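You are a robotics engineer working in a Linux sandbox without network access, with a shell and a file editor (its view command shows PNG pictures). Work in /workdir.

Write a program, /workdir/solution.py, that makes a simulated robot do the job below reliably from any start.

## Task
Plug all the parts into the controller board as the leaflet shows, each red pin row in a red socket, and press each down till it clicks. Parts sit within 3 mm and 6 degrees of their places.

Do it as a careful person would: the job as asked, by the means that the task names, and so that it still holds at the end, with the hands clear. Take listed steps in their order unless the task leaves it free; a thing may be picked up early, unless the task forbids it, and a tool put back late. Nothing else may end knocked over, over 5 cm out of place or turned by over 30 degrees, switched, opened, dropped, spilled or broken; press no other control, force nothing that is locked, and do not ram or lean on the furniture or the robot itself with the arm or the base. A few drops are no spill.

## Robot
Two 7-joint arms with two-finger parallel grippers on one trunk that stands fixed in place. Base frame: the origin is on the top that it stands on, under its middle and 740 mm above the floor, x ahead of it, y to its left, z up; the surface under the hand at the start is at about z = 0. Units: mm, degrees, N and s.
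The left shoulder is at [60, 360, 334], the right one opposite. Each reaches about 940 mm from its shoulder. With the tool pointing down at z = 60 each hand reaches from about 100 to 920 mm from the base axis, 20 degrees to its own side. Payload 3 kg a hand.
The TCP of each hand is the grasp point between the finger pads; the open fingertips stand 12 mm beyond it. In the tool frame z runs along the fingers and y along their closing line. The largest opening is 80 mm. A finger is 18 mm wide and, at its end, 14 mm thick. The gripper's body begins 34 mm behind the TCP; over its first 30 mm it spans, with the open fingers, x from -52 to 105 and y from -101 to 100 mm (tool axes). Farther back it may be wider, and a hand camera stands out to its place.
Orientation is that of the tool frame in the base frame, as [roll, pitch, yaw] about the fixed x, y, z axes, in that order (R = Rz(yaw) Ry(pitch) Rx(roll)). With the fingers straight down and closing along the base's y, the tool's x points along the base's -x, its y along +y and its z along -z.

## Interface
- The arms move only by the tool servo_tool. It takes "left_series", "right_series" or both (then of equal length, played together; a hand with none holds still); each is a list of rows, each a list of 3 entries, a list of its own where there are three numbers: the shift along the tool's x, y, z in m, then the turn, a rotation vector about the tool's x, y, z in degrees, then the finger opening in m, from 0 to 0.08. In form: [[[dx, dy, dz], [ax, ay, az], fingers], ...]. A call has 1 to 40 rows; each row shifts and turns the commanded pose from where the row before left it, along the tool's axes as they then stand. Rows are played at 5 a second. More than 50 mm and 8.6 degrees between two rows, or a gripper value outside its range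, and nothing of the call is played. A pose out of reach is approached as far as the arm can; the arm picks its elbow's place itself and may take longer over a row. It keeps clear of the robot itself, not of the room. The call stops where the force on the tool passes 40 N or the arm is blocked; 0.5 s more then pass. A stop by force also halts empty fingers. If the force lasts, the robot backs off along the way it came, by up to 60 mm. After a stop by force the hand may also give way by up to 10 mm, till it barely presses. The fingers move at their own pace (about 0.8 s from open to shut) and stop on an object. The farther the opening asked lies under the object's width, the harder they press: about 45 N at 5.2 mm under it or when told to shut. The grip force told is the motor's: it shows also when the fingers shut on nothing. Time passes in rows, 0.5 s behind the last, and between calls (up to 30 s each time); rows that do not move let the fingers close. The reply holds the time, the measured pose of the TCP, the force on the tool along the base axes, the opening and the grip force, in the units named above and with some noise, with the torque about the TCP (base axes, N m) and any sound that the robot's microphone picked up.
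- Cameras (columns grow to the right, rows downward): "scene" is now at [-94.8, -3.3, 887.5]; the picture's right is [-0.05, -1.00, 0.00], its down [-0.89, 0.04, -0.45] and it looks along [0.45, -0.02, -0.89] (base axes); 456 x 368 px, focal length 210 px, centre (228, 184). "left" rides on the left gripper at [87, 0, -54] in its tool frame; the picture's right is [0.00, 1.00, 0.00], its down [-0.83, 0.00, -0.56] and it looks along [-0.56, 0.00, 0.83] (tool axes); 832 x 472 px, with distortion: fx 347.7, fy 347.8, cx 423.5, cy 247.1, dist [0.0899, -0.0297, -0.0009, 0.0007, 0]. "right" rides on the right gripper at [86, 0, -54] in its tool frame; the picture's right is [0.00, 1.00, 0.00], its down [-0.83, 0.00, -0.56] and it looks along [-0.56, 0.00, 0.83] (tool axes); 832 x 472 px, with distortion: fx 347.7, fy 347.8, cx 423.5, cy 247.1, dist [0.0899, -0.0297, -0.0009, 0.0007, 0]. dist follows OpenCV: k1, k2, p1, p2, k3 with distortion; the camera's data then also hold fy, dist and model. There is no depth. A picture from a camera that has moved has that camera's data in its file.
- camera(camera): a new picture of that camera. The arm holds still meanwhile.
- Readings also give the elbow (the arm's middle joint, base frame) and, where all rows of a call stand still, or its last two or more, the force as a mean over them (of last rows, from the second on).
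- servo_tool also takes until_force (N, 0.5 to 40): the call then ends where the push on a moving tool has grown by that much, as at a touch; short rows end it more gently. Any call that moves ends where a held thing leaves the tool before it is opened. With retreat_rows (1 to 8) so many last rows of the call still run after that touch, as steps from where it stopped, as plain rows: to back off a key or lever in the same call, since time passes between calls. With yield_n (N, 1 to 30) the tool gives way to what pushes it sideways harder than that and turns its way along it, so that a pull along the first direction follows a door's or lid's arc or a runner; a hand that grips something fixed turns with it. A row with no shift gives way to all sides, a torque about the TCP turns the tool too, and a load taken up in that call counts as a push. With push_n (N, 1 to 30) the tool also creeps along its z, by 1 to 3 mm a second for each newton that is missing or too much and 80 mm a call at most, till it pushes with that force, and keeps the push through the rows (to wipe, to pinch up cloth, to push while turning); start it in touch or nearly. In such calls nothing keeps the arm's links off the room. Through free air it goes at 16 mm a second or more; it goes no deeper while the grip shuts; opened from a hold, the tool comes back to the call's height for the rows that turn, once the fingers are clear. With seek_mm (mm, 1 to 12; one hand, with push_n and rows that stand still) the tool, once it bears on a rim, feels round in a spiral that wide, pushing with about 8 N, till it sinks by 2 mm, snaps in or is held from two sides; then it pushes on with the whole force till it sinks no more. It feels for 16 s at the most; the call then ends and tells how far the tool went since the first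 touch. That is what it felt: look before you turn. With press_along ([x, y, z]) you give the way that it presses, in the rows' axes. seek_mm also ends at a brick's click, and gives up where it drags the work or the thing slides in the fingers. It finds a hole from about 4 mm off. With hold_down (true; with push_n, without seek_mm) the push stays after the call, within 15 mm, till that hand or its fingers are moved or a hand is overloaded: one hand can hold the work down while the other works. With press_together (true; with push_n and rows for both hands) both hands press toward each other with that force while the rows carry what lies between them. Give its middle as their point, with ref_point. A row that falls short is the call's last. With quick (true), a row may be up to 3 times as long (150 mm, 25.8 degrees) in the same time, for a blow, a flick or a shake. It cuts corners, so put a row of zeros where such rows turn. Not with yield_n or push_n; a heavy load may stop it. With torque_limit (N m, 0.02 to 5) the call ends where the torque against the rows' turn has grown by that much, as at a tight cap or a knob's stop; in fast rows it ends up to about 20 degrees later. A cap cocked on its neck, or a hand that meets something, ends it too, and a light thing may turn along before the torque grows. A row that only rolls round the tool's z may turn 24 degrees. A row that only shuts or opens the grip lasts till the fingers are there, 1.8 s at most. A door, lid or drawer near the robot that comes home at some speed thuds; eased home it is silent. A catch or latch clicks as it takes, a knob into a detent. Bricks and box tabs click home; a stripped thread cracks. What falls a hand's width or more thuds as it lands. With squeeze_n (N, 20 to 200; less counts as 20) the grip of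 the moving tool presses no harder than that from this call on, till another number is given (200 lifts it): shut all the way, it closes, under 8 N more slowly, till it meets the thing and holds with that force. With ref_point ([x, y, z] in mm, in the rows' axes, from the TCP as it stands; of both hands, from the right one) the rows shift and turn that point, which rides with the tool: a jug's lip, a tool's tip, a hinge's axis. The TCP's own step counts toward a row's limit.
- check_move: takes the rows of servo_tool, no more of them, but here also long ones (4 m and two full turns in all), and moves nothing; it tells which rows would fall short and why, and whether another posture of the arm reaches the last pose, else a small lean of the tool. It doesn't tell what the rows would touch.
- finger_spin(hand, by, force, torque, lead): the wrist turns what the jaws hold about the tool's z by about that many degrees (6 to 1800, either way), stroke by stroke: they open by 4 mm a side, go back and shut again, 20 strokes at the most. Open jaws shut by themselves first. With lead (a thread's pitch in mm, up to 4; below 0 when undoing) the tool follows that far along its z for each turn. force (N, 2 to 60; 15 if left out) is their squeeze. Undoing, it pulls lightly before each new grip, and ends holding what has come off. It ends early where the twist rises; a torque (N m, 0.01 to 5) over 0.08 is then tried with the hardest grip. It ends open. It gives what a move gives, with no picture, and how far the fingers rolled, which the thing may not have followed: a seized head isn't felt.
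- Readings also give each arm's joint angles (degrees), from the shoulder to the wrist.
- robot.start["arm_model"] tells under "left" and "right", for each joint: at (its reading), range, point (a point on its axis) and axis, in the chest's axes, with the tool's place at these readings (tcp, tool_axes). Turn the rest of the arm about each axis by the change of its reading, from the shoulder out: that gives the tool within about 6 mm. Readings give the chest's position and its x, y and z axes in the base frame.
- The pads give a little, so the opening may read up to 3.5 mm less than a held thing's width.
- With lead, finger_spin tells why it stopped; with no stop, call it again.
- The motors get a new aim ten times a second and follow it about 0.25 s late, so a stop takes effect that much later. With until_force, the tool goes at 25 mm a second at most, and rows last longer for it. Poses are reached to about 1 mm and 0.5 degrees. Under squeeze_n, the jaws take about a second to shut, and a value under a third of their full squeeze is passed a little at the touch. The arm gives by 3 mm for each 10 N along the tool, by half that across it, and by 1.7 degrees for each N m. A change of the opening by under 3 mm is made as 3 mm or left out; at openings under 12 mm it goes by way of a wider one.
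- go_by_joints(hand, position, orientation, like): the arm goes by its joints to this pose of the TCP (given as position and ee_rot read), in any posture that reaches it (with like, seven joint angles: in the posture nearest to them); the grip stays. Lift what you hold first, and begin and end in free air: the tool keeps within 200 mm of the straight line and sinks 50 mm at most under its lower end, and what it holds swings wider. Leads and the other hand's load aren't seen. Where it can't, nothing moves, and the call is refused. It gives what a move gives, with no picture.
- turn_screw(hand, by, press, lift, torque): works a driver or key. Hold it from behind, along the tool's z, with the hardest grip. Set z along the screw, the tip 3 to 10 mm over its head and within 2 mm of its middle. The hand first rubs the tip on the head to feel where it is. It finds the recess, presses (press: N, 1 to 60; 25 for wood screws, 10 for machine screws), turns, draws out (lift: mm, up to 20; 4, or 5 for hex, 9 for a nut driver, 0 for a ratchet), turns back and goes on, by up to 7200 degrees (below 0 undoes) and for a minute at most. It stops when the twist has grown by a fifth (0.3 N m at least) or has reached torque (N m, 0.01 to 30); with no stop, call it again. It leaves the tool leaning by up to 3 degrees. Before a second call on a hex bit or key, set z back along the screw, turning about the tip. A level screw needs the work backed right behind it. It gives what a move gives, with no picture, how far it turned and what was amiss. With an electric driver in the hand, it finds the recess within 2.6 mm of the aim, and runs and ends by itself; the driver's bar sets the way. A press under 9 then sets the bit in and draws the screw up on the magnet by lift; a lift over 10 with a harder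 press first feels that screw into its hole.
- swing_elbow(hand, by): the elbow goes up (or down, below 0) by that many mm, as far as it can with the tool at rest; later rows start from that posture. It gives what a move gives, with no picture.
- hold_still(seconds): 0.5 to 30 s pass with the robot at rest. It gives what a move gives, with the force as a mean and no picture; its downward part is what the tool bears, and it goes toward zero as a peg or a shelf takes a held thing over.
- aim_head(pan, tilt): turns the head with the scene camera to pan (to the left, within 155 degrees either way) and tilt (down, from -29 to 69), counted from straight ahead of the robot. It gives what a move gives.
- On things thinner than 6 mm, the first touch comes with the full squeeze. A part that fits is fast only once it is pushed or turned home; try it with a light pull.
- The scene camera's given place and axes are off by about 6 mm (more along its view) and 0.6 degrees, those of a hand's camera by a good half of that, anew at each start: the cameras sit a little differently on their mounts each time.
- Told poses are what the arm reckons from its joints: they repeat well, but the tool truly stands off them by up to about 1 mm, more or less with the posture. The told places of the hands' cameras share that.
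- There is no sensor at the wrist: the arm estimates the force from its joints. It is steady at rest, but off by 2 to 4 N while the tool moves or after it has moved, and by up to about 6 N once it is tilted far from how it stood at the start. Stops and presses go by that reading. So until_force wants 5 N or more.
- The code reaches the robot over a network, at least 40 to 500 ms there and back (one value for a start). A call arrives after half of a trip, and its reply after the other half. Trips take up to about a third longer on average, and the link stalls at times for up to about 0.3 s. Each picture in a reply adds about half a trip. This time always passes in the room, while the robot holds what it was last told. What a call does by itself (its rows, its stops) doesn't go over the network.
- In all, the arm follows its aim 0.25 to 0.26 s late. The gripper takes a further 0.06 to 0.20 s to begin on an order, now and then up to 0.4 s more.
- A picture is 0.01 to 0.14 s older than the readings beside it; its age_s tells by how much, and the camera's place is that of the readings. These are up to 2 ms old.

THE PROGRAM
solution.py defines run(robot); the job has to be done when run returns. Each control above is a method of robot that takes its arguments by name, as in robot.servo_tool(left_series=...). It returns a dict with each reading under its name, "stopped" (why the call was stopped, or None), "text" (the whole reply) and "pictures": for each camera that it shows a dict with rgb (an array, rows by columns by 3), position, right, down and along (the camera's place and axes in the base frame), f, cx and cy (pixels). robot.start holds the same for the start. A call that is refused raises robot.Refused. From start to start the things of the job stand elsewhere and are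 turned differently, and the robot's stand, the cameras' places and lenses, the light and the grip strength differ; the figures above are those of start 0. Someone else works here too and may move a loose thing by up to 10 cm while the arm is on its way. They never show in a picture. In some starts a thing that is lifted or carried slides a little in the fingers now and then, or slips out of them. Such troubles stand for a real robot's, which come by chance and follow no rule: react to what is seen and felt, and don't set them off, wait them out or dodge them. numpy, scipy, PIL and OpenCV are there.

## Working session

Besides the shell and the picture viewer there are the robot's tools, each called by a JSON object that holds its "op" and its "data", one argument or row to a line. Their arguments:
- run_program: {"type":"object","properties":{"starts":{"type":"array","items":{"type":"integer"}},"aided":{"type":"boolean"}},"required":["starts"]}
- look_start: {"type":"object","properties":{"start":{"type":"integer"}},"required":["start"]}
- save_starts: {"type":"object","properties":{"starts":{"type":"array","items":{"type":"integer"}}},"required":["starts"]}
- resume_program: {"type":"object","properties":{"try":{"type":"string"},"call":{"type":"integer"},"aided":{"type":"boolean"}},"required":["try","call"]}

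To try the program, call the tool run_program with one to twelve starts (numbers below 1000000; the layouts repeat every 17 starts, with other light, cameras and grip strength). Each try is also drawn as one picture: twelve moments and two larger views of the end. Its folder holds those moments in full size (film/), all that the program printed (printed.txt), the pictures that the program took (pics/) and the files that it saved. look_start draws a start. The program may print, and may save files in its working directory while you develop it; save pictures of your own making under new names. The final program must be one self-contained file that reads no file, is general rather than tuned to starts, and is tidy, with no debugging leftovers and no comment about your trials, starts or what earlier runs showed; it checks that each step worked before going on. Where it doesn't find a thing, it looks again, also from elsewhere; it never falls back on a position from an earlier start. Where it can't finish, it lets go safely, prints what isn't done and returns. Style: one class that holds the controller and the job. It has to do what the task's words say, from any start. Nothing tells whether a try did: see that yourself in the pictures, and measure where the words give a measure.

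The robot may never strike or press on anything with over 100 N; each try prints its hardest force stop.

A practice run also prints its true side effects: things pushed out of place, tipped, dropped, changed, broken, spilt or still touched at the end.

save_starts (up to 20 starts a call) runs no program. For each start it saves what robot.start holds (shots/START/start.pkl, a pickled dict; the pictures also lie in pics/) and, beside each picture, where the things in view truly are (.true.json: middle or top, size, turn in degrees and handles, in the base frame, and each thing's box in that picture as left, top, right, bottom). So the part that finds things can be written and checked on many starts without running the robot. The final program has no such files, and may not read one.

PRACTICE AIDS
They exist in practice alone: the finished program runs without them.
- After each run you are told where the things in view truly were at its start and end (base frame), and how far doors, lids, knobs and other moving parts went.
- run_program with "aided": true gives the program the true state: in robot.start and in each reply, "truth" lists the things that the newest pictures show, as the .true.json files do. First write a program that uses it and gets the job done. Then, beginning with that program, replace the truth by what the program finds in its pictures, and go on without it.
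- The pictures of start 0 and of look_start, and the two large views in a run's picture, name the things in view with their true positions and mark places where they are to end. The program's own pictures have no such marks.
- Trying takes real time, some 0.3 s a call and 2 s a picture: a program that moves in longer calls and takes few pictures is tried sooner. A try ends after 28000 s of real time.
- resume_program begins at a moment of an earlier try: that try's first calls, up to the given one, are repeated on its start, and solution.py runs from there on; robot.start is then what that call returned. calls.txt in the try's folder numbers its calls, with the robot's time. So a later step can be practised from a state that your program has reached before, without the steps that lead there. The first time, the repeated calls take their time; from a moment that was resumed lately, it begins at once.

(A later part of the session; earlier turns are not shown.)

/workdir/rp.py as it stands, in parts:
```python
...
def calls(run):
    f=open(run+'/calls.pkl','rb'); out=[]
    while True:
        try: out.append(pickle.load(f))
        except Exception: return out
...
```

```bash
cd /workdir && cat sb.sh lg.sh; ./sb.sh 018 | cut -c1-1500
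```

```text
#!/bin/bash
for d in runs/$1*; do echo -n "== ${d#*start}: "; grep -E "DROPTEST|PULLTEST|  (fit|review|empty_hands) SETBACK| (fit|review|empty_hands) SETBACK|start_afresh|passed its limit|blocked|Error" $d/dbg.txt | awk '{$2="";print}' | sed 's/  */ /g; s/stepper driver/drv/; s/fit SETBACK//; s/ -> None.*//; s/the force on the tool passed.*/HIT/; s/it slips out of the fingers/slip/' | grep -v "dev drop" | cut -c1-40 | awk '{printf "%s | ", $0} END{print ""}'; done
#!/bin/bash
# lg.sh RUN a b
awk -v a=$2 -v b=$3 '$1>=a && $1<=b' runs/$1/dbg.txt | sed 's/the force on the tool changed by as much as was asked; the c/F/; s/  */ /g; s/stepper driver/drv/; s/servo_tool/st/' | cut -c1-170
== 53: 178 DROPTEST drv [ 10. -10.] | 299 DROPTEST drv [-3. 12.] | 358 ! go_by_joints the arm was blocked;  | 422 DROPTEST card reader [27. 8.] | 586 DROPTEST display [-11. 12.] | 711 DROPTEST relay [-10. -18.] | 857 PULLTEST | 863  it sticks fast | 
== 54: 80 start_afresh | 163 start_afresh | 245 DROPTEST drv [ 10. -10.] | 347 DROPTEST drv [-3. 12.] | 495 DROPTEST card reader [27. 8.] | 549  slip | 712 DROPTEST display [-11. 12.] | 744  slip | 839 DROPTEST relay [-10. -18.] | 984  it does not click home | 1088 PULLTEST | 1094  it sticks fast | if raise TimeoutError('dev limit') | TimeoutError: limit | 
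== 55: 217 DROPTEST drv [ 10. -10.] | 355 start_afresh | 404 ! go_by_joints HIT | 405 ! go_by_joints the arm was blocked ( | 410 DROPTEST drv [-3. 12.] | 511 DROPTEST card reader [27. 8.] | 609  it does not click home | 738  slip | 777 DROPTEST display [-11. 12.] | 813  slip | 863 start_afresh | 934 DROPTEST relay [-10. -18.] | 1043 PULLTEST | 1049  it sticks fast | if raise TimeoutError('dev limit') | TimeoutError: limit | 
== 56: 209 DROPTEST drv [ 10. -10.] | 329 DROPTEST drv [-3. 12.] | 446 DROPTEST card reader [27. 8.] | 640 DROPTEST display [-11. 12.] | 743 DROPTEST relay [-10. -18.] | 805 ! servo_tool HIT | 898 start_afresh | 919  it has to be laid down where the fi | 984 PULLTEST | 990  it sticks fast | 1011  it sticks fast | 1051 start_afresh | 1091 start_afresh | 1131 start_afresh | 1171 start_afresh | 1211 start_afresh | 1211  it is nowhere to be seen | if raise TimeoutError('dev limit') | TimeoutError: limit | 
== 57: 84  slip | 228  it does not click home | 308 DROPTEST drv [ 10. -10.] | 343  it has to be laid down where the fi | 464 DROPTEST drv [-3. 12.] | 596 DROPTEST card reader [27. 8.] | 765 DROPTEST display [-11. 12.] | 844 DROPTEST relay [-10. -18.] | 996 PULLTEST | 1002  it sticks fast | if raise TimeoutError('dev limit') | TimeoutError: limit | 
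== 58: 65  slip | 220 DROPTEST drv [ 10. -10.] | 304  it has been moved | 338  slip | 386 start_afresh | 426 start_afresh | 466 start_afresh | 506 start_afresh | 506  it is nowhere to be seen | 546 start_afresh | 586 start_afresh | 626 start_afresh | 666 start_afresh | 706 start_afresh | 706  it is nowhere to be seen | 746 start_afresh | 786 start_afresh | 826 start_afresh | 866 start_afresh | 866  it is nowhere to be seen | 886  slip | 923 DROPTEST card reader [-3. 12.] | 1014  slip | if raise TimeoutError('dev limit') | TimeoutError: limit | 
== 59: 80 start_afresh | 100  it has to be laid down where the fi | 147 start_afresh | 310 DROPTEST drv [ 10. -10.] | 419 DROPTEST drv [-3. 12.] | 499  slip | 535 DROPTEST card reader [27. 8.] | 744  it sticks fast | 829 DROPTEST display [-11. 12.] | 910 DROPTEST relay [-10. -18.] | 1060 PULLTEST | 1066  it sticks fast | if raise TimeoutError('dev limit') | TimeoutError: limit | 
== 60: 210 DROPTEST drv [ 10. -10.] | 296 DROPTEST drv [-3. 12.] | 383 DROPTEST card reader [27. 8.] | 568 DROPTEST display [-11. 12.] | 647 DROPTEST relay [-10. -18.] | 699  the fingers do not get hold of it | 781  it has been moved | 854 PULLTEST | 860  it sticks fast | 884  it sticks fast | 927 start_afresh | 968 start_afresh | 1021  it is nowhere to be seen | 1037  the fingers do not get hold of it | 1117  it has to be laid down where the f | if raise TimeoutError('dev limit') | TimeoutError: limit | 
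```

```bash
cd /workdir && cat rp.py; cat vm.py; cat t46.py; cat t47.py; cat vp.py; cat vz.py; cat t24.py
```

```text
# replay helpers: load(src) gives the solution's namespace; Replay feeds recorded replies
import pickle,glob,sys,os,numpy as np,cv2
cv2.setNumThreads(1)
def calls(run):
    f=open(run+'/calls.pkl','rb'); out=[]
    while True:
        try: out.append(pickle.load(f))
        except Exception: return out
_files={}
def picfile(run,n,c):
    if n==0: return f'{run}/pics/000_{c}.png'
    if run not in _files:
        F=sorted([f for f in glob.glob(run+'/pics/*.png') if not os.path.basename(f).startswith('000')],key=lambda f:int(os.path.basename(f).split('_')[0]))
        N=[k for k,x in enumerate(calls(run)) if x[0]=='camera']; _files[run]=dict(zip(N,F[-len(N):]))
    return _files[run][n]
def with_rgb(run,n,r):
    r=dict(r); r['pictures']={c:{**p,'rgb':cv2.imread(picfile(run,n,c))[...,::-1].copy()} for c,p in r.get('pictures',{}).items()}
    return r
class Replay:
    class Refused(Exception): pass
    class Done(Exception): pass
    def __init__(s,run,n=0,stop=10**9):
        s.run=os.path.abspath(run); s.C=calls(run); s.n=n; s.stop=stop; s.start=with_rgb(s.run,0,s.C[0][2])
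    def __getattr__(s,name):
        def call(**kw):
            s.n+=1
            if s.n>=min(len(s.C),s.stop+1): raise s.Done()
            nm,k,r=s.C[s.n]
            if nm!=name: raise s.Done(f'diverged at {s.n}: {nm} vs {name}')
            if isinstance(r,str): raise s.Refused(r)
            return with_rgb(s.run,s.n,r)
        return call
def mont(ims,n):
    ims=list(ims)
    while len(ims)%n: ims.append(ims[0]*0)
    return np.vstack([np.hstack(ims[i:i+n]) for i in range(0,len(ims),n)])
def source(): return ''.join(open(p).read()+'\n\n' for p in sorted(glob.glob('/workdir/src/[a-y]_*.py')))
def view_at(s,R,n):
    "the view of picture call n for assembler s"
    k=n
    while 'left_position' not in R.C[k][2]: k-=1
    s.reading=R.C[k][2]; R.n=n-1; s.robot=R
    return s.look(R.C[n][1]['camera'])
def show(v,shape,T,around,size=200,edges=True,border=3):
    g=sys.modules['__main__'].__dict__; cut,corners,placed,draw=(g[k] for k in('cut','corners','placed','draw'))
    p=cut(v,corners(placed(T,shape.boxes)),border,around,fine=4)
    if p is None: return np.zeros((size,size,3),np.uint8)
    d,f=draw(p,placed(T,shape.boxes)); lab=np.where((f>=0)&(d<p.hidden),shape.group[f//3]*3+f%3+1,0).astype(np.float32)
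    n=max(p.image.shape[:2]); z=size/n; im=cv2.resize(p.image,None,fx=z,fy=z,interpolation=cv2.INTER_CUBIC); lab=cv2.resize(lab,im.shape[1::-1],interpolation=cv2.INTER_NEAREST)
    e=(np.diff(lab,axis=0)[:,1:]!=0)|(np.diff(lab,axis=1)[1:]!=0); w=im[:-1,:-1]
    if edges: w[e]=w[e]*.5+np.array([0,.5,.5])
    out=np.zeros((size,size,3),np.float32); out[:im.shape[0],:im.shape[1]]=im[::-1,::-1][:size,:size]
    return (np.clip(out,0,1)**.75*255).astype(np.uint8)[...,::-1].copy()
def cached(S):
    g=sys.modules['__main__'].__dict__; D=pickle.load(open(f'/workdir/cache/{S}.pkl','rb')); R=Replay('/workdir/'+D['run']); s=g['Assembler'](R); vars(s).update(D['state'])
    for h in s.lens: s.lens[h].light=D['light'][h]
    for v in D['views']: v.image=v.image.astype(np.float32)/255; v.lens=s.lens[v.hand]
    return s,D['views'],D['truth']
import io,functools
@functools.lru_cache(64)
def _img(run,n,h): return cv2.imread(picfile(run,n,h))[...,::-1].astype(np.float32)/255
_R={}
def snaps(run,name=None,under=None):
    f=open((run if os.path.exists(run+'/snaps.pkl') else '/workdir/re/'+os.path.basename(run))+'/snaps.pkl','rb'); out=[]
    while True:
        try: x=pickle.load(f)
        except Exception: return out
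        if (name is None or x[1]==name) and (under is None or under in x[2]): out.append((run,)+x)
def restore(snap):
    "assembler, args, kwargs at a snapshot"
    g=sys.modules['__main__'].__dict__; run,n,name,stack,data=snap
    if run not in _R: R=Replay(run); _R[run]=(R,g['Assembler'](R))
    R,s0=_R[run]; s=object.__new__(g['Assembler']); vars(s).update(vars(s0)); R.n=n
    class L(pickle.Unpickler):
        def persistent_load(_,i):
            if i=='Record': return g['Record']
            if isinstance(i,str): return next(k for k in g['KINDS'] if k.name==i)
            return g['Record'](n=i[1],hand=i[2],pose=np.array(i[3]),tool=np.array(i[4]),robot=g['shaped'](np.array(i[5])),lens=s.lens[i[2]],image=_img(R.run,i[1],i[2]))
    state,light,a,k=L(io.BytesIO(data)).load(); vars(s).update(state)
    for h in light: s.lens[h].light=light[h]
    return s,a,k
# vm.py RUN n... : for the measure snapshots at these calls: picture, expected pose, found pose
from rp import *
exec(source())
run='runs/'+sys.argv[1]; ns=list(map(int,sys.argv[2:])); ims=[]
for sn in snaps(run,'measure'):
    if sn[1] in ns:
        s,a,k=restore(sn); part,views,T=a[:3]; f=s.measure(*a,**k); d=inverse(T)@f.pose
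        print(sn[1],sn[3][-2:],np.round(d[:3,3],1),'%.1f deg e%.1f sh%.2f'%(apart(d,np.eye(4))[1],f.edges,f.share))
        for v in views[:2]:
            A=s.around(part); row_=[show(v,part.kind.shape,T,A,250,False,6),show(v,part.kind.shape,T,A,250,True,6),show(v,part.kind.shape,f.pose,A,250,True,6)]
            cv2.putText(row_[0],str(sn[1]),(5,20),0,.6,(0,255,255),2); ims+=row_
cv2.imwrite('/tmp/a.png',mont(ims,6))
# t46.py RUN n : trace take_stock
from rp import *
exec(source())
np.set_printoptions(suppress=True,linewidth=200,precision=1)
run='runs/'+sys.argv[1]
_search=search
def search(kind,patches,spot,ground,*a):
    f=_search(kind,patches,spot,ground,*a); print('  ',kind.name[:9],spot,len(patches),'->',f.pose[:3,3],'e%.1f sh%.2f m%.1f sp%.2f sc%.0f'%(f.edges,f.share,f.mean,f.spill,f.score)); return f
for sn in snaps(run,'take_stock'):
    if sn[1]==int(sys.argv[2]):
        s,a,k=restore(sn); s.stand=stand_boxes(s.arms,70,18); print([k.name for k in s.missing()],'clutter',len(s.clutter),[(k_.name,p) for k_,p in s.empty]); n=len(s.parts)
        P,Cc=s.top_view(a[0]); kind=s.missing()[0]
        im=np.clip(Cc[[COLOUR[c] for c in('blue','green','red')]].transpose(2,1,0)/3+Cc.max(0).T[...,None]/8,0,1)[::-1]
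        cv2.imwrite('/tmp/a.png',cv2.resize((im*255).astype(np.uint8),None,fx=2,fy=2))
        s.take_stock(*a,**k); print([(p.kind.name[:8],p.pose[:3,3].round().tolist()) for p in s.parts[n:]])
# t47.py RUN n : trace inspect
from rp import *
exec(source())
np.set_printoptions(suppress=True,linewidth=200,precision=1)
run='runs/'+sys.argv[1]
def views_after(s,n,count=2):
    R=s.robot; out=[]; keep=s.reading
    for k in range(n+1,len(R.C)):
        if R.C[k][0]=='camera':
            R.n=k-2; s.reading=R.C[k-1][2]; v=s.look(R.C[k][1]['camera']); v.n=k; out.append(v)
            if len(out)==count: return out
if __name__=='__main__':
  for sn in snaps(run,'inspect'):
    if sn[1]==int(sys.argv[2]):
        s,a,k=restore(sn); part=a[0]; V=views_after(s,sn[1]); kind,spot=part.kind,middle_of(part.kind,part.pose)
        P=s.patches_at(V,spot,kind,part); f=search(kind,P,spot,s.ground(),[part.pose]); print(len(P),spot,brief(f) if 0 else (middle_of(kind,f.pose),f.edges,f.share,f.mean,f.spill))
        cv2.imwrite('/tmp/a.png',mont([show(v,kind.shape,f.pose,s.around(part),350,e,20) for v in V for e in (0,1)],4))
from rp import *
run='runs/'+sys.argv[1]; C=calls(run); ims=[]
for n in map(int,sys.argv[2:]):
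    while C[n][0]!='camera': n+=1
    im=cv2.imread(picfile(run,n,C[n][1]['camera']))[::-1,::-1].copy(); im=((im/255.)**.75*255).astype(np.uint8); cv2.putText(im,str(n),(5,20),0,.7,(0,255,255),2); ims.append(im[:,66:-66])
cv2.imwrite('/tmp/a.png',mont(ims,min(2,len(ims))))
# zoomed crops round the TCP: vz.py RUN n...
from rp import *
run='runs/'+sys.argv[1]; C=calls(run); ims=[]
for n in map(int,sys.argv[2:]):
    while C[n][0]!='camera': n+=1
    im=cv2.imread(picfile(run,n,C[n][1]['camera']))[::-1,::-1].copy(); im=((im/255.)**.7*255).astype(np.uint8)
    im=cv2.resize(im[20:230,303:513],None,fx=2,fy=2,interpolation=cv2.INTER_CUBIC); cv2.putText(im,str(n),(5,20),0,.7,(0,255,255),2); ims.append(im)
cv2.imwrite('/tmp/a.png',mont(ims,min(3,len(ims))))
from rp import *
run='runs/'+sys.argv[1]; C=calls(run)
for n in range(int(sys.argv[2]),int(sys.argv[3])+1):
    nm,k,r=C[n]
    if nm=='camera': print(n,'cam',k['camera']); continue
    if isinstance(r,str): print(n,nm,r); continue
    h=k.get('hand') or ('left' if 'left_series' in k else 'right'); rows=k.get(h+'_series')
    o={a:b for a,b in k.items() if 'series' not in a and a not in('hand','position','orientation','like','press_along')}
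    t=r['text']
    print(n,'%.1f'%r['time'],nm[:2],h[0],len(rows) if rows else '',np.round(np.sum([x[0] for x in rows],0)*1000,1).tolist() if rows else '',o or '',r[h+'_position'],np.round(r[h+'_ee_rot']).astype(int).tolist(),'F',r[h+'_force'],'w',r[h+'_width'],str(r['stopped'] or '')[:60],t[t.find('heard'):][:20] if 'heard' in t else '')
```

```bash
cd /workdir && ./lg.sh 018_start56 735 860
```

```text
 738 1334.0 measure 2 d [0.7, -0.0, 0.5] 2.2 deg e44.4 sh0.51 m0.2 sp0.1 seen1.20 lead0
 738 1334.0 hand_over left [relay 76 44] -> right (6.6)
 742 1343.6 measure 1 d [0.0, -0.2, -0.2] 0.8 deg e25.6 sh0.56 m0.9 sp0.1 seen1.26 lead0
 742 1343.6 board [0.0, 0.3, 0.4] sh0.67
 743 1347.2 DROPTEST relay [-10. -18.]
 747 1352.7 plug_in SETBACK dev drop
 747 1352.7 fit SETBACK dev drop
 755 1364.4 take_stock [view view] -> None (12.9)
 755 1364.4 forget relay [366.1, -56.4, 144.7] -> None (13.1)
 755 1364.4 FIT 7 relay
 761 1385.0 inspect relay <[363.0, -106.5, 18.6] z[0.01, 0.19, 0.98] y-2> lead0 True (3)
 761 1385.0 choose_grip relay right [y26/38 a1 tip[1, 0, 13] sk0 c0.5] (3)
 765 1396.0 measure 1 d [0.7, -0.2, -0.9] 3.1 deg e15.5 sh0.42 m2.4 sp0.3 seen1.19 lead0
 768 1402.5 reach None dz 0.0
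 769 1403.9 grasp right w 25.4 23.4 F [3.6, -2.7, -0.6] short [-0.7, 0.3, 1.0]
 774 1410.8 measure 1 d [-1.9, -0.3, -1.3] 1.8 deg e27.0 sh0.37 m1.5 sp0.0 seen1.28 lead0
 784 1437.1 side_view right -> [view] (1.2)
 784 1437.1 measure 2 d [-0.1, -0.2, -0.3] 1.1 deg e29.7 sh0.43 m0.8 sp0.1 seen0.92 lead0
 787 1442.3 measure 1 d [0.7, 0.5, -2.1] 3.0 deg e16.9 sh0.31 m0.9 sp0.1 seen1.26 lead0
 791 1453.7 side_view right -> [view] (0.6)
 791 1453.7 measure 2 d [0.1, -0.5, -0.9] 1.3 deg e17.3 sh0.28 m0.3 sp0.1 seen1.09 lead0
 791 1453.7 board [0.1, 0.1, 0.3] sh0.69
 794 1458.8 board [0.1, -0.1, 0.2] sh0.55
 795 1462.6 ! st F 
 800 1468.8 press 15 from [-0.4, 0.6, 0.5] to [0.3, -0.2, 0.2] F [2.6, -3.5, 0.2]
 805 1475.2 ! st the force on the tool passed its limit at 40 N (the readings 
 806 1476.3 press 35 from [0.3, -0.2, 0.2] to [-0.6, 0.8, -2.3] F [0.0, -2.7, -0.1]
 808 1477.3 measure 1 d [-0.1, 0.9, 0.5] 0.5 deg e4.7 sh0.11 m0.4 sp0.0 seen1.30 lead0
 812 1486.9 side_view right -> [view] (0.6)
 812 1486.9 measure 2 d [-0.0, 0.4, 0.8] 0.3 deg e13.1 sh0.33 m0.2 sp0.1 seen1.13 lead0
 812 1486.9 board [0.5, 0.1, -0.1] sh0.54
 812 1486.9 push_in True from [0.1, -0.5, 43.7] to [-0.9, 0.2, -1.4] F [-0.4, -2.8, 0.1]
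 816 1493.8 measure 1 d [0.6, 1.2, -0.2] 3.4 deg e11.3 sh0.29 m0.8 sp0.0 seen1.19 lead0
 816 1493.8 stands relay [view] -> 1.14 (0.6)
 820 1501.6 ! st F 
 829 1512.8 press 35 from [-0.4, 0.2, 32.5] to [0.4, 0.4, 32.2] F [0.6, -2.8, 4.0]
 831 1515.5 press_home relay -> None (0.2)
 837 1522.5 measure 2 d [0.7, 0.6, -1.1] 0.6 deg e21.6 sh0.40 m0.8 sp0.1 seen1.14 lead0
 837 1522.5 stands relay [view view] -> 0.19 (0.7)
 841 1531.0 ! st F 
 849 1540.7 press 35 from [0.2, 0.1, 32.3] to [-0.7, 0.7, 32.1] F [0.9, -1.5, 1.9]
 851 1543.4 press_home relay -> None (0.2)
 857 1549.8 measure 2 d [1.3, 1.3, -1.1] 0.9 deg e20.7 sh0.41 m0.8 sp0.1 seen1.15 lead0
 857 1549.8 stands relay [view view] -> 0.31 (0.9)
 857 1549.8 FIT 8 blue fuse
```

```bash
cd /workdir && export OMP_NUM_THREADS=1 OPENBLAS_NUM_THREADS=1; python3 - <<'E'
from rp import *
run='runs/018_start56'; C=calls(run); print([n for n in range(740,850) if C[n][0]=='camera'])
E
```

```text
[742, 752, 755, 758, 761, 765, 774, 780, 787, 790, 794, 808, 811, 816, 834, 837]
```

```bash
cd /workdir && export OMP_NUM_THREADS=1 OPENBLAS_NUM_THREADS=1; python3 vm.py 018_start56 765 774 784 787 791 808 812 816 837
```

```text
765 ['fit', 'pick_up'] [ 0.7  0.  -0.9] 3.1 deg e15.5 sh0.42
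774 ['fit', 'examine'] [-1.9 -0.  -1.2] 1.8 deg e27.0 sh0.37
784 ['fit', 'examine'] [-0.1 -0.1 -0.3] 1.1 deg e29.7 sh0.43
787 ['plug_in', 'examine'] [-0.5  0.7 -2.1] 3.0 deg e16.9 sh0.31
791 ['plug_in', 'examine'] [ 0.5  0.1 -0.9] 1.3 deg e17.3 sh0.28
808 ['push_in', 'examine'] [-0.9 -0.1  0.5] 0.5 deg e4.7 sh0.11
812 ['push_in', 'examine'] [-0.4 -0.   0.8] 0.3 deg e13.1 sh0.33
816 ['secure', 'stands'] [-1.2  0.6 -0.2] 3.4 deg e11.3 sh0.29
837 ['secure', 'stands'] [-0.6  0.7 -1.1] 0.6 deg e21.6 sh0.40
```

View /tmp/a.png

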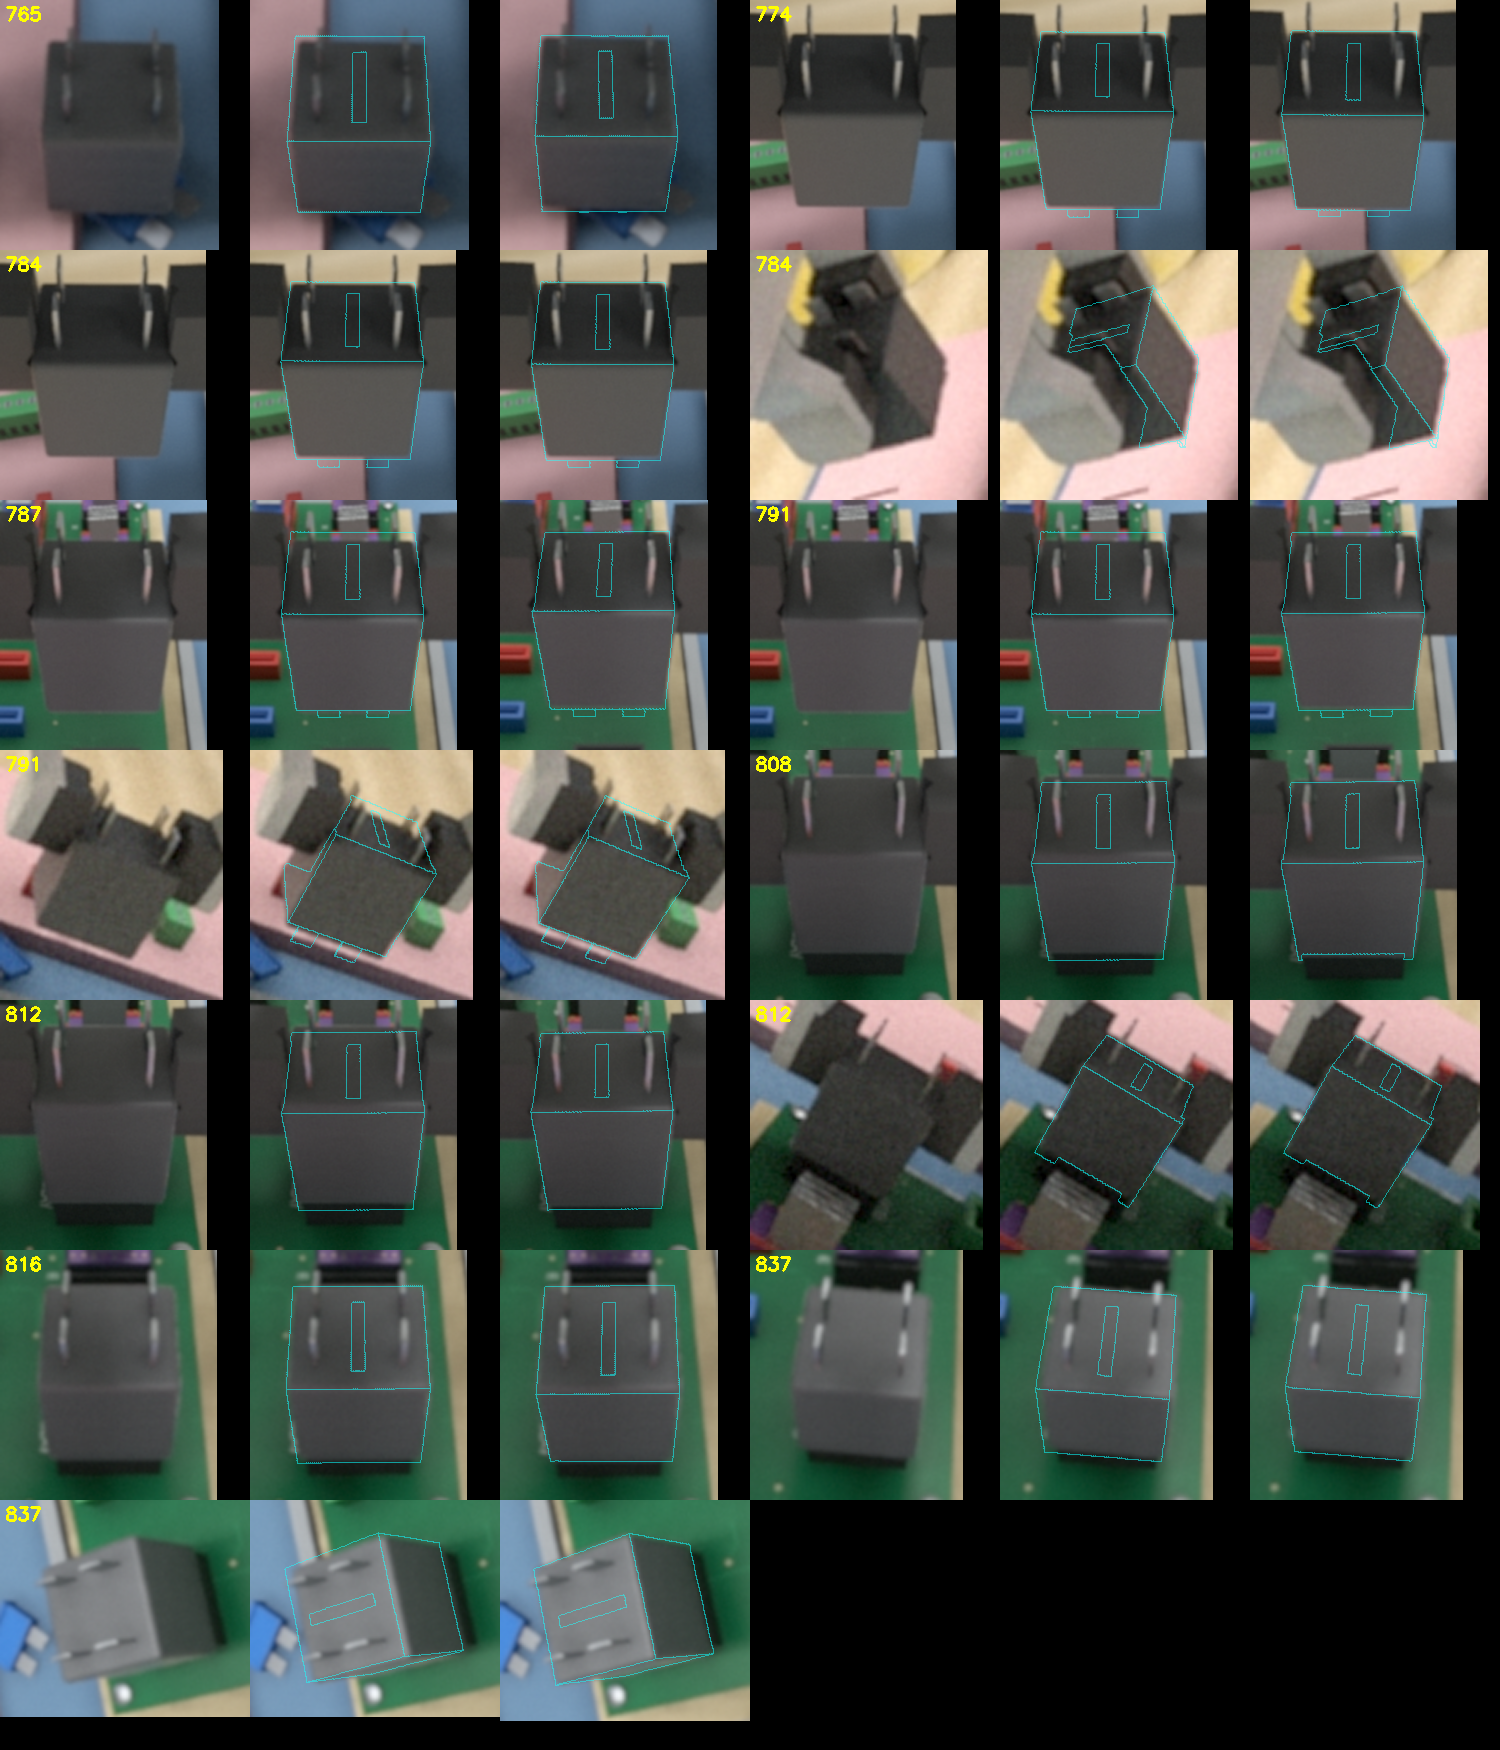

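```bash
cd /workdir; ./lg.sh 018_start56 975 1052; echo; ./lg.sh 018_start60 850 930
```

```text
 975 1819.0 ! st F 
 980 1825.0 press 15 from [0.4, -0.0, 6.9] to [-0.0, 0.1, 4.4] F [2.1, -3.1, 4.3]
 983 1828.7 ! st None heard: snap
 984 1829.8 press 35 click from [-0.0, 0.1, 4.4] to [-1.4, 0.6, -0.3] F [0.3, -4.9, 3.3]
 984 1829.8 push_in True click from [0.4, 0.5, 45.0] to [-1.4, 0.6, -0.3] F [0.3, -4.9, 3.3]
 984 1829.8 PULLTEST
 987 1832.7 board? [-0.2, 0.8, 5.4] sh0.34
 990 1841.5 lift SETBACK it sticks fast
 990 1841.5 plug_in SETBACK it sticks fast
 990 1841.5 fit SETBACK it sticks fast
 990 1841.5 FIT 8 blue fuse
 997 1851.7 inspect blue fuse <[339.9, -4.7, 32.7] z[-0.01, -0.29, 0.96] y91> lead0 True (2)
 997 1851.7 choose_grip blue fuse left [y18/32 a4 tip[3, 0, 3] sk0 c0.8] (3)
1001 1860.3 measure 1 d [-0.3, -0.4, 0.0] 0.5 deg e14.9 sh0.46 m-0.2 sp0.0 seen1.10 lead0
1004 1866.5 reach None dz 0.0
1005 1868.0 grasp left w 18.2 23.1 F [-0.1, -0.7, 2.8] short [0.5, 0.1, -0.2]
1008 1871.0 board? [-0.0, 0.9, 5.2] sh0.42
1011 1879.9 lift SETBACK it sticks fast
1011 1879.9 pick_up SETBACK it sticks fast
1011 1879.9 fit SETBACK it sticks fast
1019 1891.7 find_kit [view view] -> True (2.9)
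1029 1911.6 calibrate left -> [view view view] (4.5)
1045 1939.4 calibrate right -> [view view view] (4.4)
1051 1949.1 get_bearings -> [view view view view view view] (16.3)
1051 1949.1 take_stock [view view view view view view] -> None (38.3)
1051 1949.1 start_afresh -> None (54.6)
1051 1949.1 FIT 8 blue fuse

 850 1364.4 press 15 from [-0.1, 0.5, 5.7] to [-0.2, 0.2, 3.7] F [1.5, 0.3, 1.8]
 853 1367.4 ! st None heard: snap
 854 1368.2 press 35 click from [-0.2, 0.2, 3.7] to [-0.3, -0.0, -0.4] F [1.6, 0.6, 2.7]
 854 1368.2 push_in True click from [-1.7, 0.8, 45.2] to [-0.3, -0.0, -0.4] F [1.6, 0.6, 2.7]
 854 1368.2 PULLTEST
 857 1370.6 board? [0.2, 0.3, 5.6] sh0.24
 860 1378.3 lift SETBACK it sticks fast
 860 1378.3 plug_in SETBACK it sticks fast
 860 1378.3 fit SETBACK it sticks fast
 860 1378.3 FIT 8 blue fuse
 868 1388.0 inspect blue fuse <[337.1, 91.4, 32.5] z[-0.0, -0.19, 0.98] y89> lead0 True (2)
 868 1388.0 choose_grip blue fuse right [y18/31 a2 tip[2, 0, 3] sk0 c0.8] (4)
 874 1401.4 measure 1 d [-0.1, -0.8, 0.1] 1.8 deg e12.1 sh0.44 m0.6 sp0.0 seen1.00 lead0
 877 1406.5 reach None dz 0.0
 878 1407.5 grasp right w 17.9 39.4 F [0.6, -0.5, 1.6] short [-0.1, -0.1, 0.3]
 881 1409.9 board? [0.0, 0.6, 5.4] sh0.44
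 884 1417.9 lift SETBACK it sticks fast
 884 1417.9 pick_up SETBACK it sticks fast
 884 1417.9 fit SETBACK it sticks fast
 895 1438.7 find_kit [view view] -> True (3.2)
 905 1455.5 calibrate left -> [view view view] (5.2)
 921 1479.7 calibrate right -> [view view view] (4.6)
 927 1487.8 get_bearings -> [view view view view view view] (18.0)
 927 1487.8 take_stock [view view view view view view] -> None (20.4)
 927 1487.8 start_afresh -> None (38.4)
 927 1487.8 FIT 8 blue fuse
```

```bash
cd /workdir && ls runs/018_start56 | head -20; cat runs/018_start56/printed.txt | head -30; export OMP_NUM_THREADS=1 OPENBLAS_NUM_THREADS=1; python3 t47.py 018_start56 990; cp /tmp/a.png /tmp/b.png; python3 t47.py 018_start60 860; python3 -c "
import cv2,numpy as np
cv2.imwrite('/tmp/a.png',np.vstack([cv2.imread('/tmp/b.png'),cv2.imread('/tmp/a.png')]))"
```

```text
calls.pkl
calls.txt
dbg.txt
film
film.png
pics
printed.txt
snaps.pkl
solution.py
~^^^^^^
  File "solution.py", line 2182, in fit
    if s.reading['time']>LIMIT: raise TimeoutError('dev limit')
                                ^^^^^^^^^^^^^^^^^^^^^^^^^^^^^^^
TimeoutError: dev limit

2340 8 695 [8, 9, 10, 11, 12, 13] [1, 1, 2, 2, 2, 1, 2, 2, 4]
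2 [339.8  -7.8  34.9] (array([339.8,  -5.6,  36. ]), np.float64(19.112102732020436), np.float64(0.5829408814215565), np.float64(0.3920387421492919), np.float64(0.0041057857928701695))
2 [337.3  88.8  35. ] (array([337.1,  90.8,  36.2]), np.float64(22.315427793028256), np.float64(0.6637481101295409), np.float64(0.33319035340543707), np.float64(0.006582498411918105))
```

View /tmp/a.png

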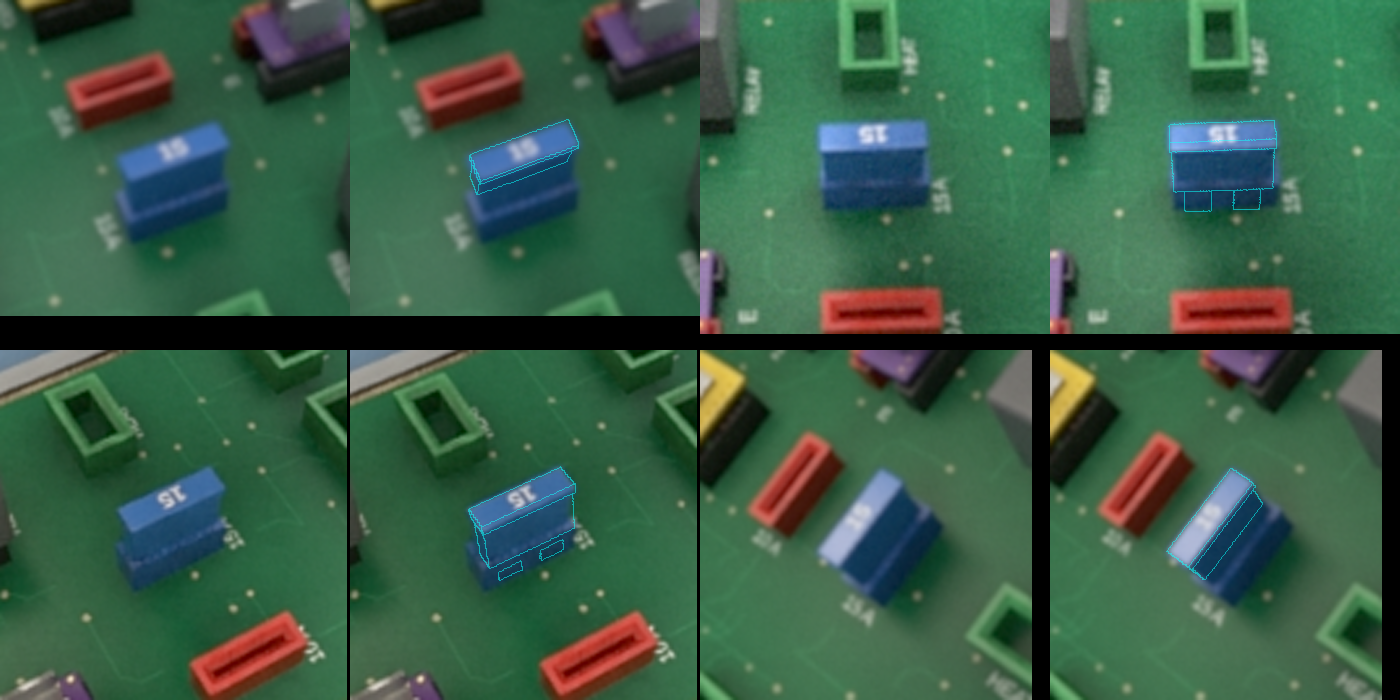

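```bash
cd /workdir && cat st1.py; python3 st1.py 018 | cut -c1-200 | head -70
```

```text
import sys,glob,re
for run in sorted(glob.glob(f'runs/{sys.argv[1]}_*')):
    L=open(run+'/dbg.txt').read().split('\n'); kind=grip=''; ev=[]
    for l in L:
        w=l.split()
        if len(w)<3: continue
        if w[2]=='FIT': kind=' '.join(w[4:6])[:9]
        if w[2] in('choose_grip','choose_meeting'):
            m=re.search(r'\[([xyz]\d+)/\d+ (a\d+) (tip\[[^]]*\])',l); grip=' '.join(m.groups()).replace(', ',',') if m else grip
        if w[2] in('press','seek'):
            m=re.search(r'to \[([^]]*)\]',l); ev.append(w[2][0]+w[3]+('*' if 'click' in l else '')+'['+m.group(1).replace(' ','')+']')
        if w[2]=='push_in':
            m=re.search(r'to \[([^]]*)\]',l)
            print(kind.ljust(9),run[-2:],w[0].rjust(4),grip.ljust(24),' '.join(ev) or 'direct'+('*' if 'click' in l else '')+m.group(1)); ev=[]
        if w[2]=='press_home': print(kind.ljust(9),run[-2:],w[0].rjust(4),'HOME',' '.join(ev)); ev=[]
stepper d 53   81 y12 a0 tip[-2,0,9]       p15[-0.2,0.0,4.4] s1.5*[-0.4,-0.8,0.2]
stepper d 53  143 y12 a0 tip[1,0,9]        p15[-0.1,0.0,3.0] p35*[-0.0,0.4,-0.2]
stepper d 53  249 x9 a0 tip[0,0,10]        p15[0.1,0.3,2.8] p35*[0.4,0.6,-0.9]
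stepper d 53  374 x9 a0 tip[0,1,10]        p15[-0.2,0.3,3.0] p35*[-0.0,0.2,-0.7]
card read 53  490 x26 a3 tip[0,-10,2]      p15[0.2,-0.3,4.8] s1.5*[-0.2,-0.3,-1.0]
processor 53  542 y18 a2 tip[-2,0,2]       p15[-0.3,0.5,5.5] s1.5*[0.3,0.2,0.5]
display   53  638 x65 a0 tip[0,1,8]        p15[-0.1,0.4,2.9] p35*[0.1,0.4,-0.7]
relay     53  778 y26 a1 tip[1,0,14]       p15[-0.3,-0.0,5.2] s1.5[-0.3,0.2,1.3] p35*[-0.3,0.3,0.2]
blue fuse 53  857 y18 a0 tip[1,0,3]        p15[0.0,0.4,5.9] s1.5*[0.0,-0.0,0.3]
red fuse  53  915 y18 a0 tip[2,0,6]        p15[0.3,0.1,5.8] s1.5[0.6,0.1,3.3] p35*[0.7,-0.3,-0.5]
short ter 53  978 x15 a6 tip[0,-12,2]      p15[-0.6,0.3,2.2] p35*[-0.5,0.2,-1.6]
short ter 53 1040 x15 a2 tip[0,0,10]       p15[-0.2,-0.3,4.3] p35*[-0.0,-0.1,0.3]
long term 53 1082 y13 a0 tip[0,0,6]        p15[-0.0,-0.2,4.2] p35*[-0.0,-0.3,0.9]
knob      53 1129 y19 a7 tip[1,0,8]        p15[0.3,-0.1,1.6] p35*[0.1,-0.2,-0.5]
knob      53 1168 HOME p35[0.3,0.8,12.4]
stepper d 54  119 x9 a1 tip[0,-1,10]       p15[-0.1,0.4,6.6] s1.5[-0.1,-0.1,1.8] p35*[-0.0,0.5,-0.2]
stepper d 54  200 y12 a1 tip[2,0,9]        p15[-0.0,0.6,5.4] s1.5*[-0.1,-0.1,-0.1]
stepper d 54  300 x9 a0 tip[0,-1,9]        p15[-0.2,0.3,5.7] s1.5*[-0.2,-0.1,-0.5]
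stepper d 54  423 y12 a14 tip[-2,0,12]     p15[0.3,0.4,2.9] p35*[0.6,0.2,-0.4]
card read 54  614 x26 a3 tip[0,7,2]        p15[-0.2,0.3,5.4] s1.5*[-0.4,-0.8,-0.7]
processor 54  667 y18 a0 tip[-1,0,1]       p15[-0.4,0.5,3.9] p35*[-0.6,0.4,-0.2]
display   54  792 x65 a1 tip[0,0,8]        p15[-0.5,0.0,3.0] p35*[-0.3,0.2,-0.8]
relay     54  919 x26 a0 tip[0,0,18]       p15[0.3,-0.3,0.0] p35[-0.3,-0.4,-0.3]
relay     54  949 x26 a0 tip[0,0,18]       p15[-0.6,0.1,2.2] p35[-1.3,-0.0,2.2]
relay     54  977 HOME p35[-0.1,-0.2,32.7]
relay     54 1045 x26 a0 tip[0,1,15]       p15[0.1,0.5,3.7] p35*[-0.3,0.7,0.1]
blue fuse 54 1088 y18 a1 tip[-4,0,3]       p15[0.1,0.2,3.3] p35*[0.5,0.0,-0.1]
stepper d 55  106 y12 a3 tip[3,0,11]       p15[-0.3,-0.1,2.7] p35*[-1.5,-0.0,-0.9]
stepper d 55  167 x9 a0 tip[0,1,12]        p15[-0.6,0.3,4.7] s1.5*[-0.2,-0.4,-0.4]
stepper d 55  283 x9 a0 tip[0,2,12]        p15[-0.6,0.5,5.3] s1.5*[0.0,0.1,-1.5]
stepper d 55  481 y12 a0 tip[1,0,10]       p15[-0.5,0.7,3.8] p35*[-0.1,0.5,-0.4]
card read 55  599 x26 a0 tip[0,-9,2]       p15[-0.4,0.1,1.9] p35[-0.9,-0.3,-0.4]
card read 55  648 x26 a1 tip[0,0,2]        p15[-0.5,0.0,5.2] s1.5*[-0.3,-0.2,0.0]
processor 55  702 y18 a1 tip[-1,0,1]       p15[-0.2,-0.2,5.3] s1.5*[0.0,-0.6,0.9]
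display   55  907 y26 a2 tip[-3,0,9]       p15[-0.6,0.4,4.0] p35*[-0.7,-0.1,-1.7]
relay     55 1003 x26 a0 tip[0,1,14]       p15[-0.4,0.6,3.9] p35*[-0.6,0.5,-0.4]
blue fuse 55 1043 y18 a0 tip[-2,0,3]       p15[0.1,0.3,2.9] p35*[0.3,0.3,0.0]
stepper d 56  100 x9 a0 tip[0,0,12]        p15[-0.0,0.2,1.9] p35*[-0.3,-0.0,-1.6]
stepper d 56  159 x9 a1 tip[0,2,12]        p15*[-0.6,-0.0,-0.2]
stepper d 56  280 x9 a1 tip[0,0,12]        p15[-0.5,0.3,3.2] p35*[-0.3,0.6,-0.6]
stepper d 56  404 y12 a1 tip[-2,0,10]      p15[0.4,0.4,3.5] p35*[1.0,0.1,-0.6]
card read 56  526 x26 a0 tip[0,-10,2]      p15[0.2,0.4,3.0] p35[0.1,-0.2,-1.3]
card read 56  540 HOME p35*[0.5,1.1,6.2]
processor 56  592 y18 a1 tip[-1,0,1]       p15[0.0,0.4,5.2] s1.5*[0.3,0.3,0.5]
display   56  696 x65 a2 tip[0,2,9]        p15[-0.2,0.2,2.4] p35*[-0.5,-0.2,-0.7]
relay     56  812 y26 a1 tip[1,0,13]       p15[0.3,-0.2,0.2] p35[-0.6,0.8,-2.3]
relay     56  831 HOME p35[0.4,0.4,32.2]
relay     56  851 HOME p35[-0.7,0.7,32.1]
blue fuse 56  984 y18 a8 tip[3,0,8]        p15[-0.0,0.1,4.4] p35*[-1.4,0.6,-0.3]
stepper d 57  145 y12 a3 tip[1,0,11]       p15[-0.1,-0.0,4.5] s1.5*[-0.4,0.4,-1.6]
stepper d 57  218 y12 a2 tip[-2,0,11]      p15[0.1,0.0,1.1] p35[0.2,-0.2,-1.5]
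stepper d 57  267 y12 a1 tip[1,0,10]       p15[0.1,0.4,3.0] p35*[-1.1,0.2,-1.2]
stepper d 57  415 x9 a0 tip[0,-1,11]       p15[-0.3,0.7,3.6] p35*[-0.2,0.3,-0.2]
stepper d 57  532 x9 a1 tip[0,0,11]        p15*[-0.0,1.0,-0.3]
card read 57  669 x26 a2 tip[0,7,2]        p15[0.5,-0.1,2.2] p35*[0.4,0.2,-0.5]
processor 57  722 y18 a3 tip[-2,0,2]       p15[-0.1,-0.1,3.6] p35*[0.8,-0.4,0.1]
display   57  815 x65 a2 tip[0,1,9]        p15[-0.3,0.3,5.0] s1.5*[-0.8,-0.5,-1.4]
relay     57  913 y26 a0 tip[1,0,16]       p15[-0.3,0.2,5.0] s1.5[1.5,0.3,-0.3] p35*[2.4,-0.5,-3.2]
blue fuse 57  996 y18 a1 tip[-3,0,4]       p15[0.2,0.4,2.6] p35*[0.2,0.4,0.2]
red fuse  57 1094 y18 a0 tip[-4,0,6]       p15[-0.0,0.2,3.9] p35*[-0.1,0.2,0.9]
short ter 57 1155 x15 a17 tip[0,-6,12]     p15[-0.4,0.1,3.5] p35*[-0.4,0.6,-0.3]
short ter 57 1217 x15 a3 tip[0,1,10]       p15[-0.3,-0.1,4.2] p35*[-0.3,-0.0,0.6]
long term 57 1257 y13 a0 tip[0,0,6]        p15*[1.3,0.2,1.7]
stepper d 58  116 x9 a1 tip[0,-1,10]       p15[-0.0,-0.3,3.1] p35*[-0.2,-0.2,-0.3]
stepper d 58  166 x9 a1 tip[0,1,9]         p15[-0.5,0.1,6.0] s1.5[-0.5,0.0,1.8] p35*[-0.5,0.1,-0.3]
stepper d 58  288 x9 a0 tip[0,0,12]        p15[0.2,-0.1,5.5] s1.5*[-0.3,-0.4,-0.3]
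card read 58  970 x26 a0 tip[0,2,2]        p15[0.3,0.3,4.9] s1.5*[-0.2,0.0,-0.6]
processor 58 1061 x44 a0 tip[0,0,2]        p15[0.2,0.2,2.3] p35*[0.1,0.3,0.4]
stepper d 59  199 x9 a0 tip[0,0,12]        p15[0.1,0.7,5.5] s1.5*[-0.2,-0.3,-1.7]
stepper d 59  260 x9 a0 tip[0,1,10]        p15[0.1,0.2,3.8] p35*[-0.4,-0.3,-0.2]
```

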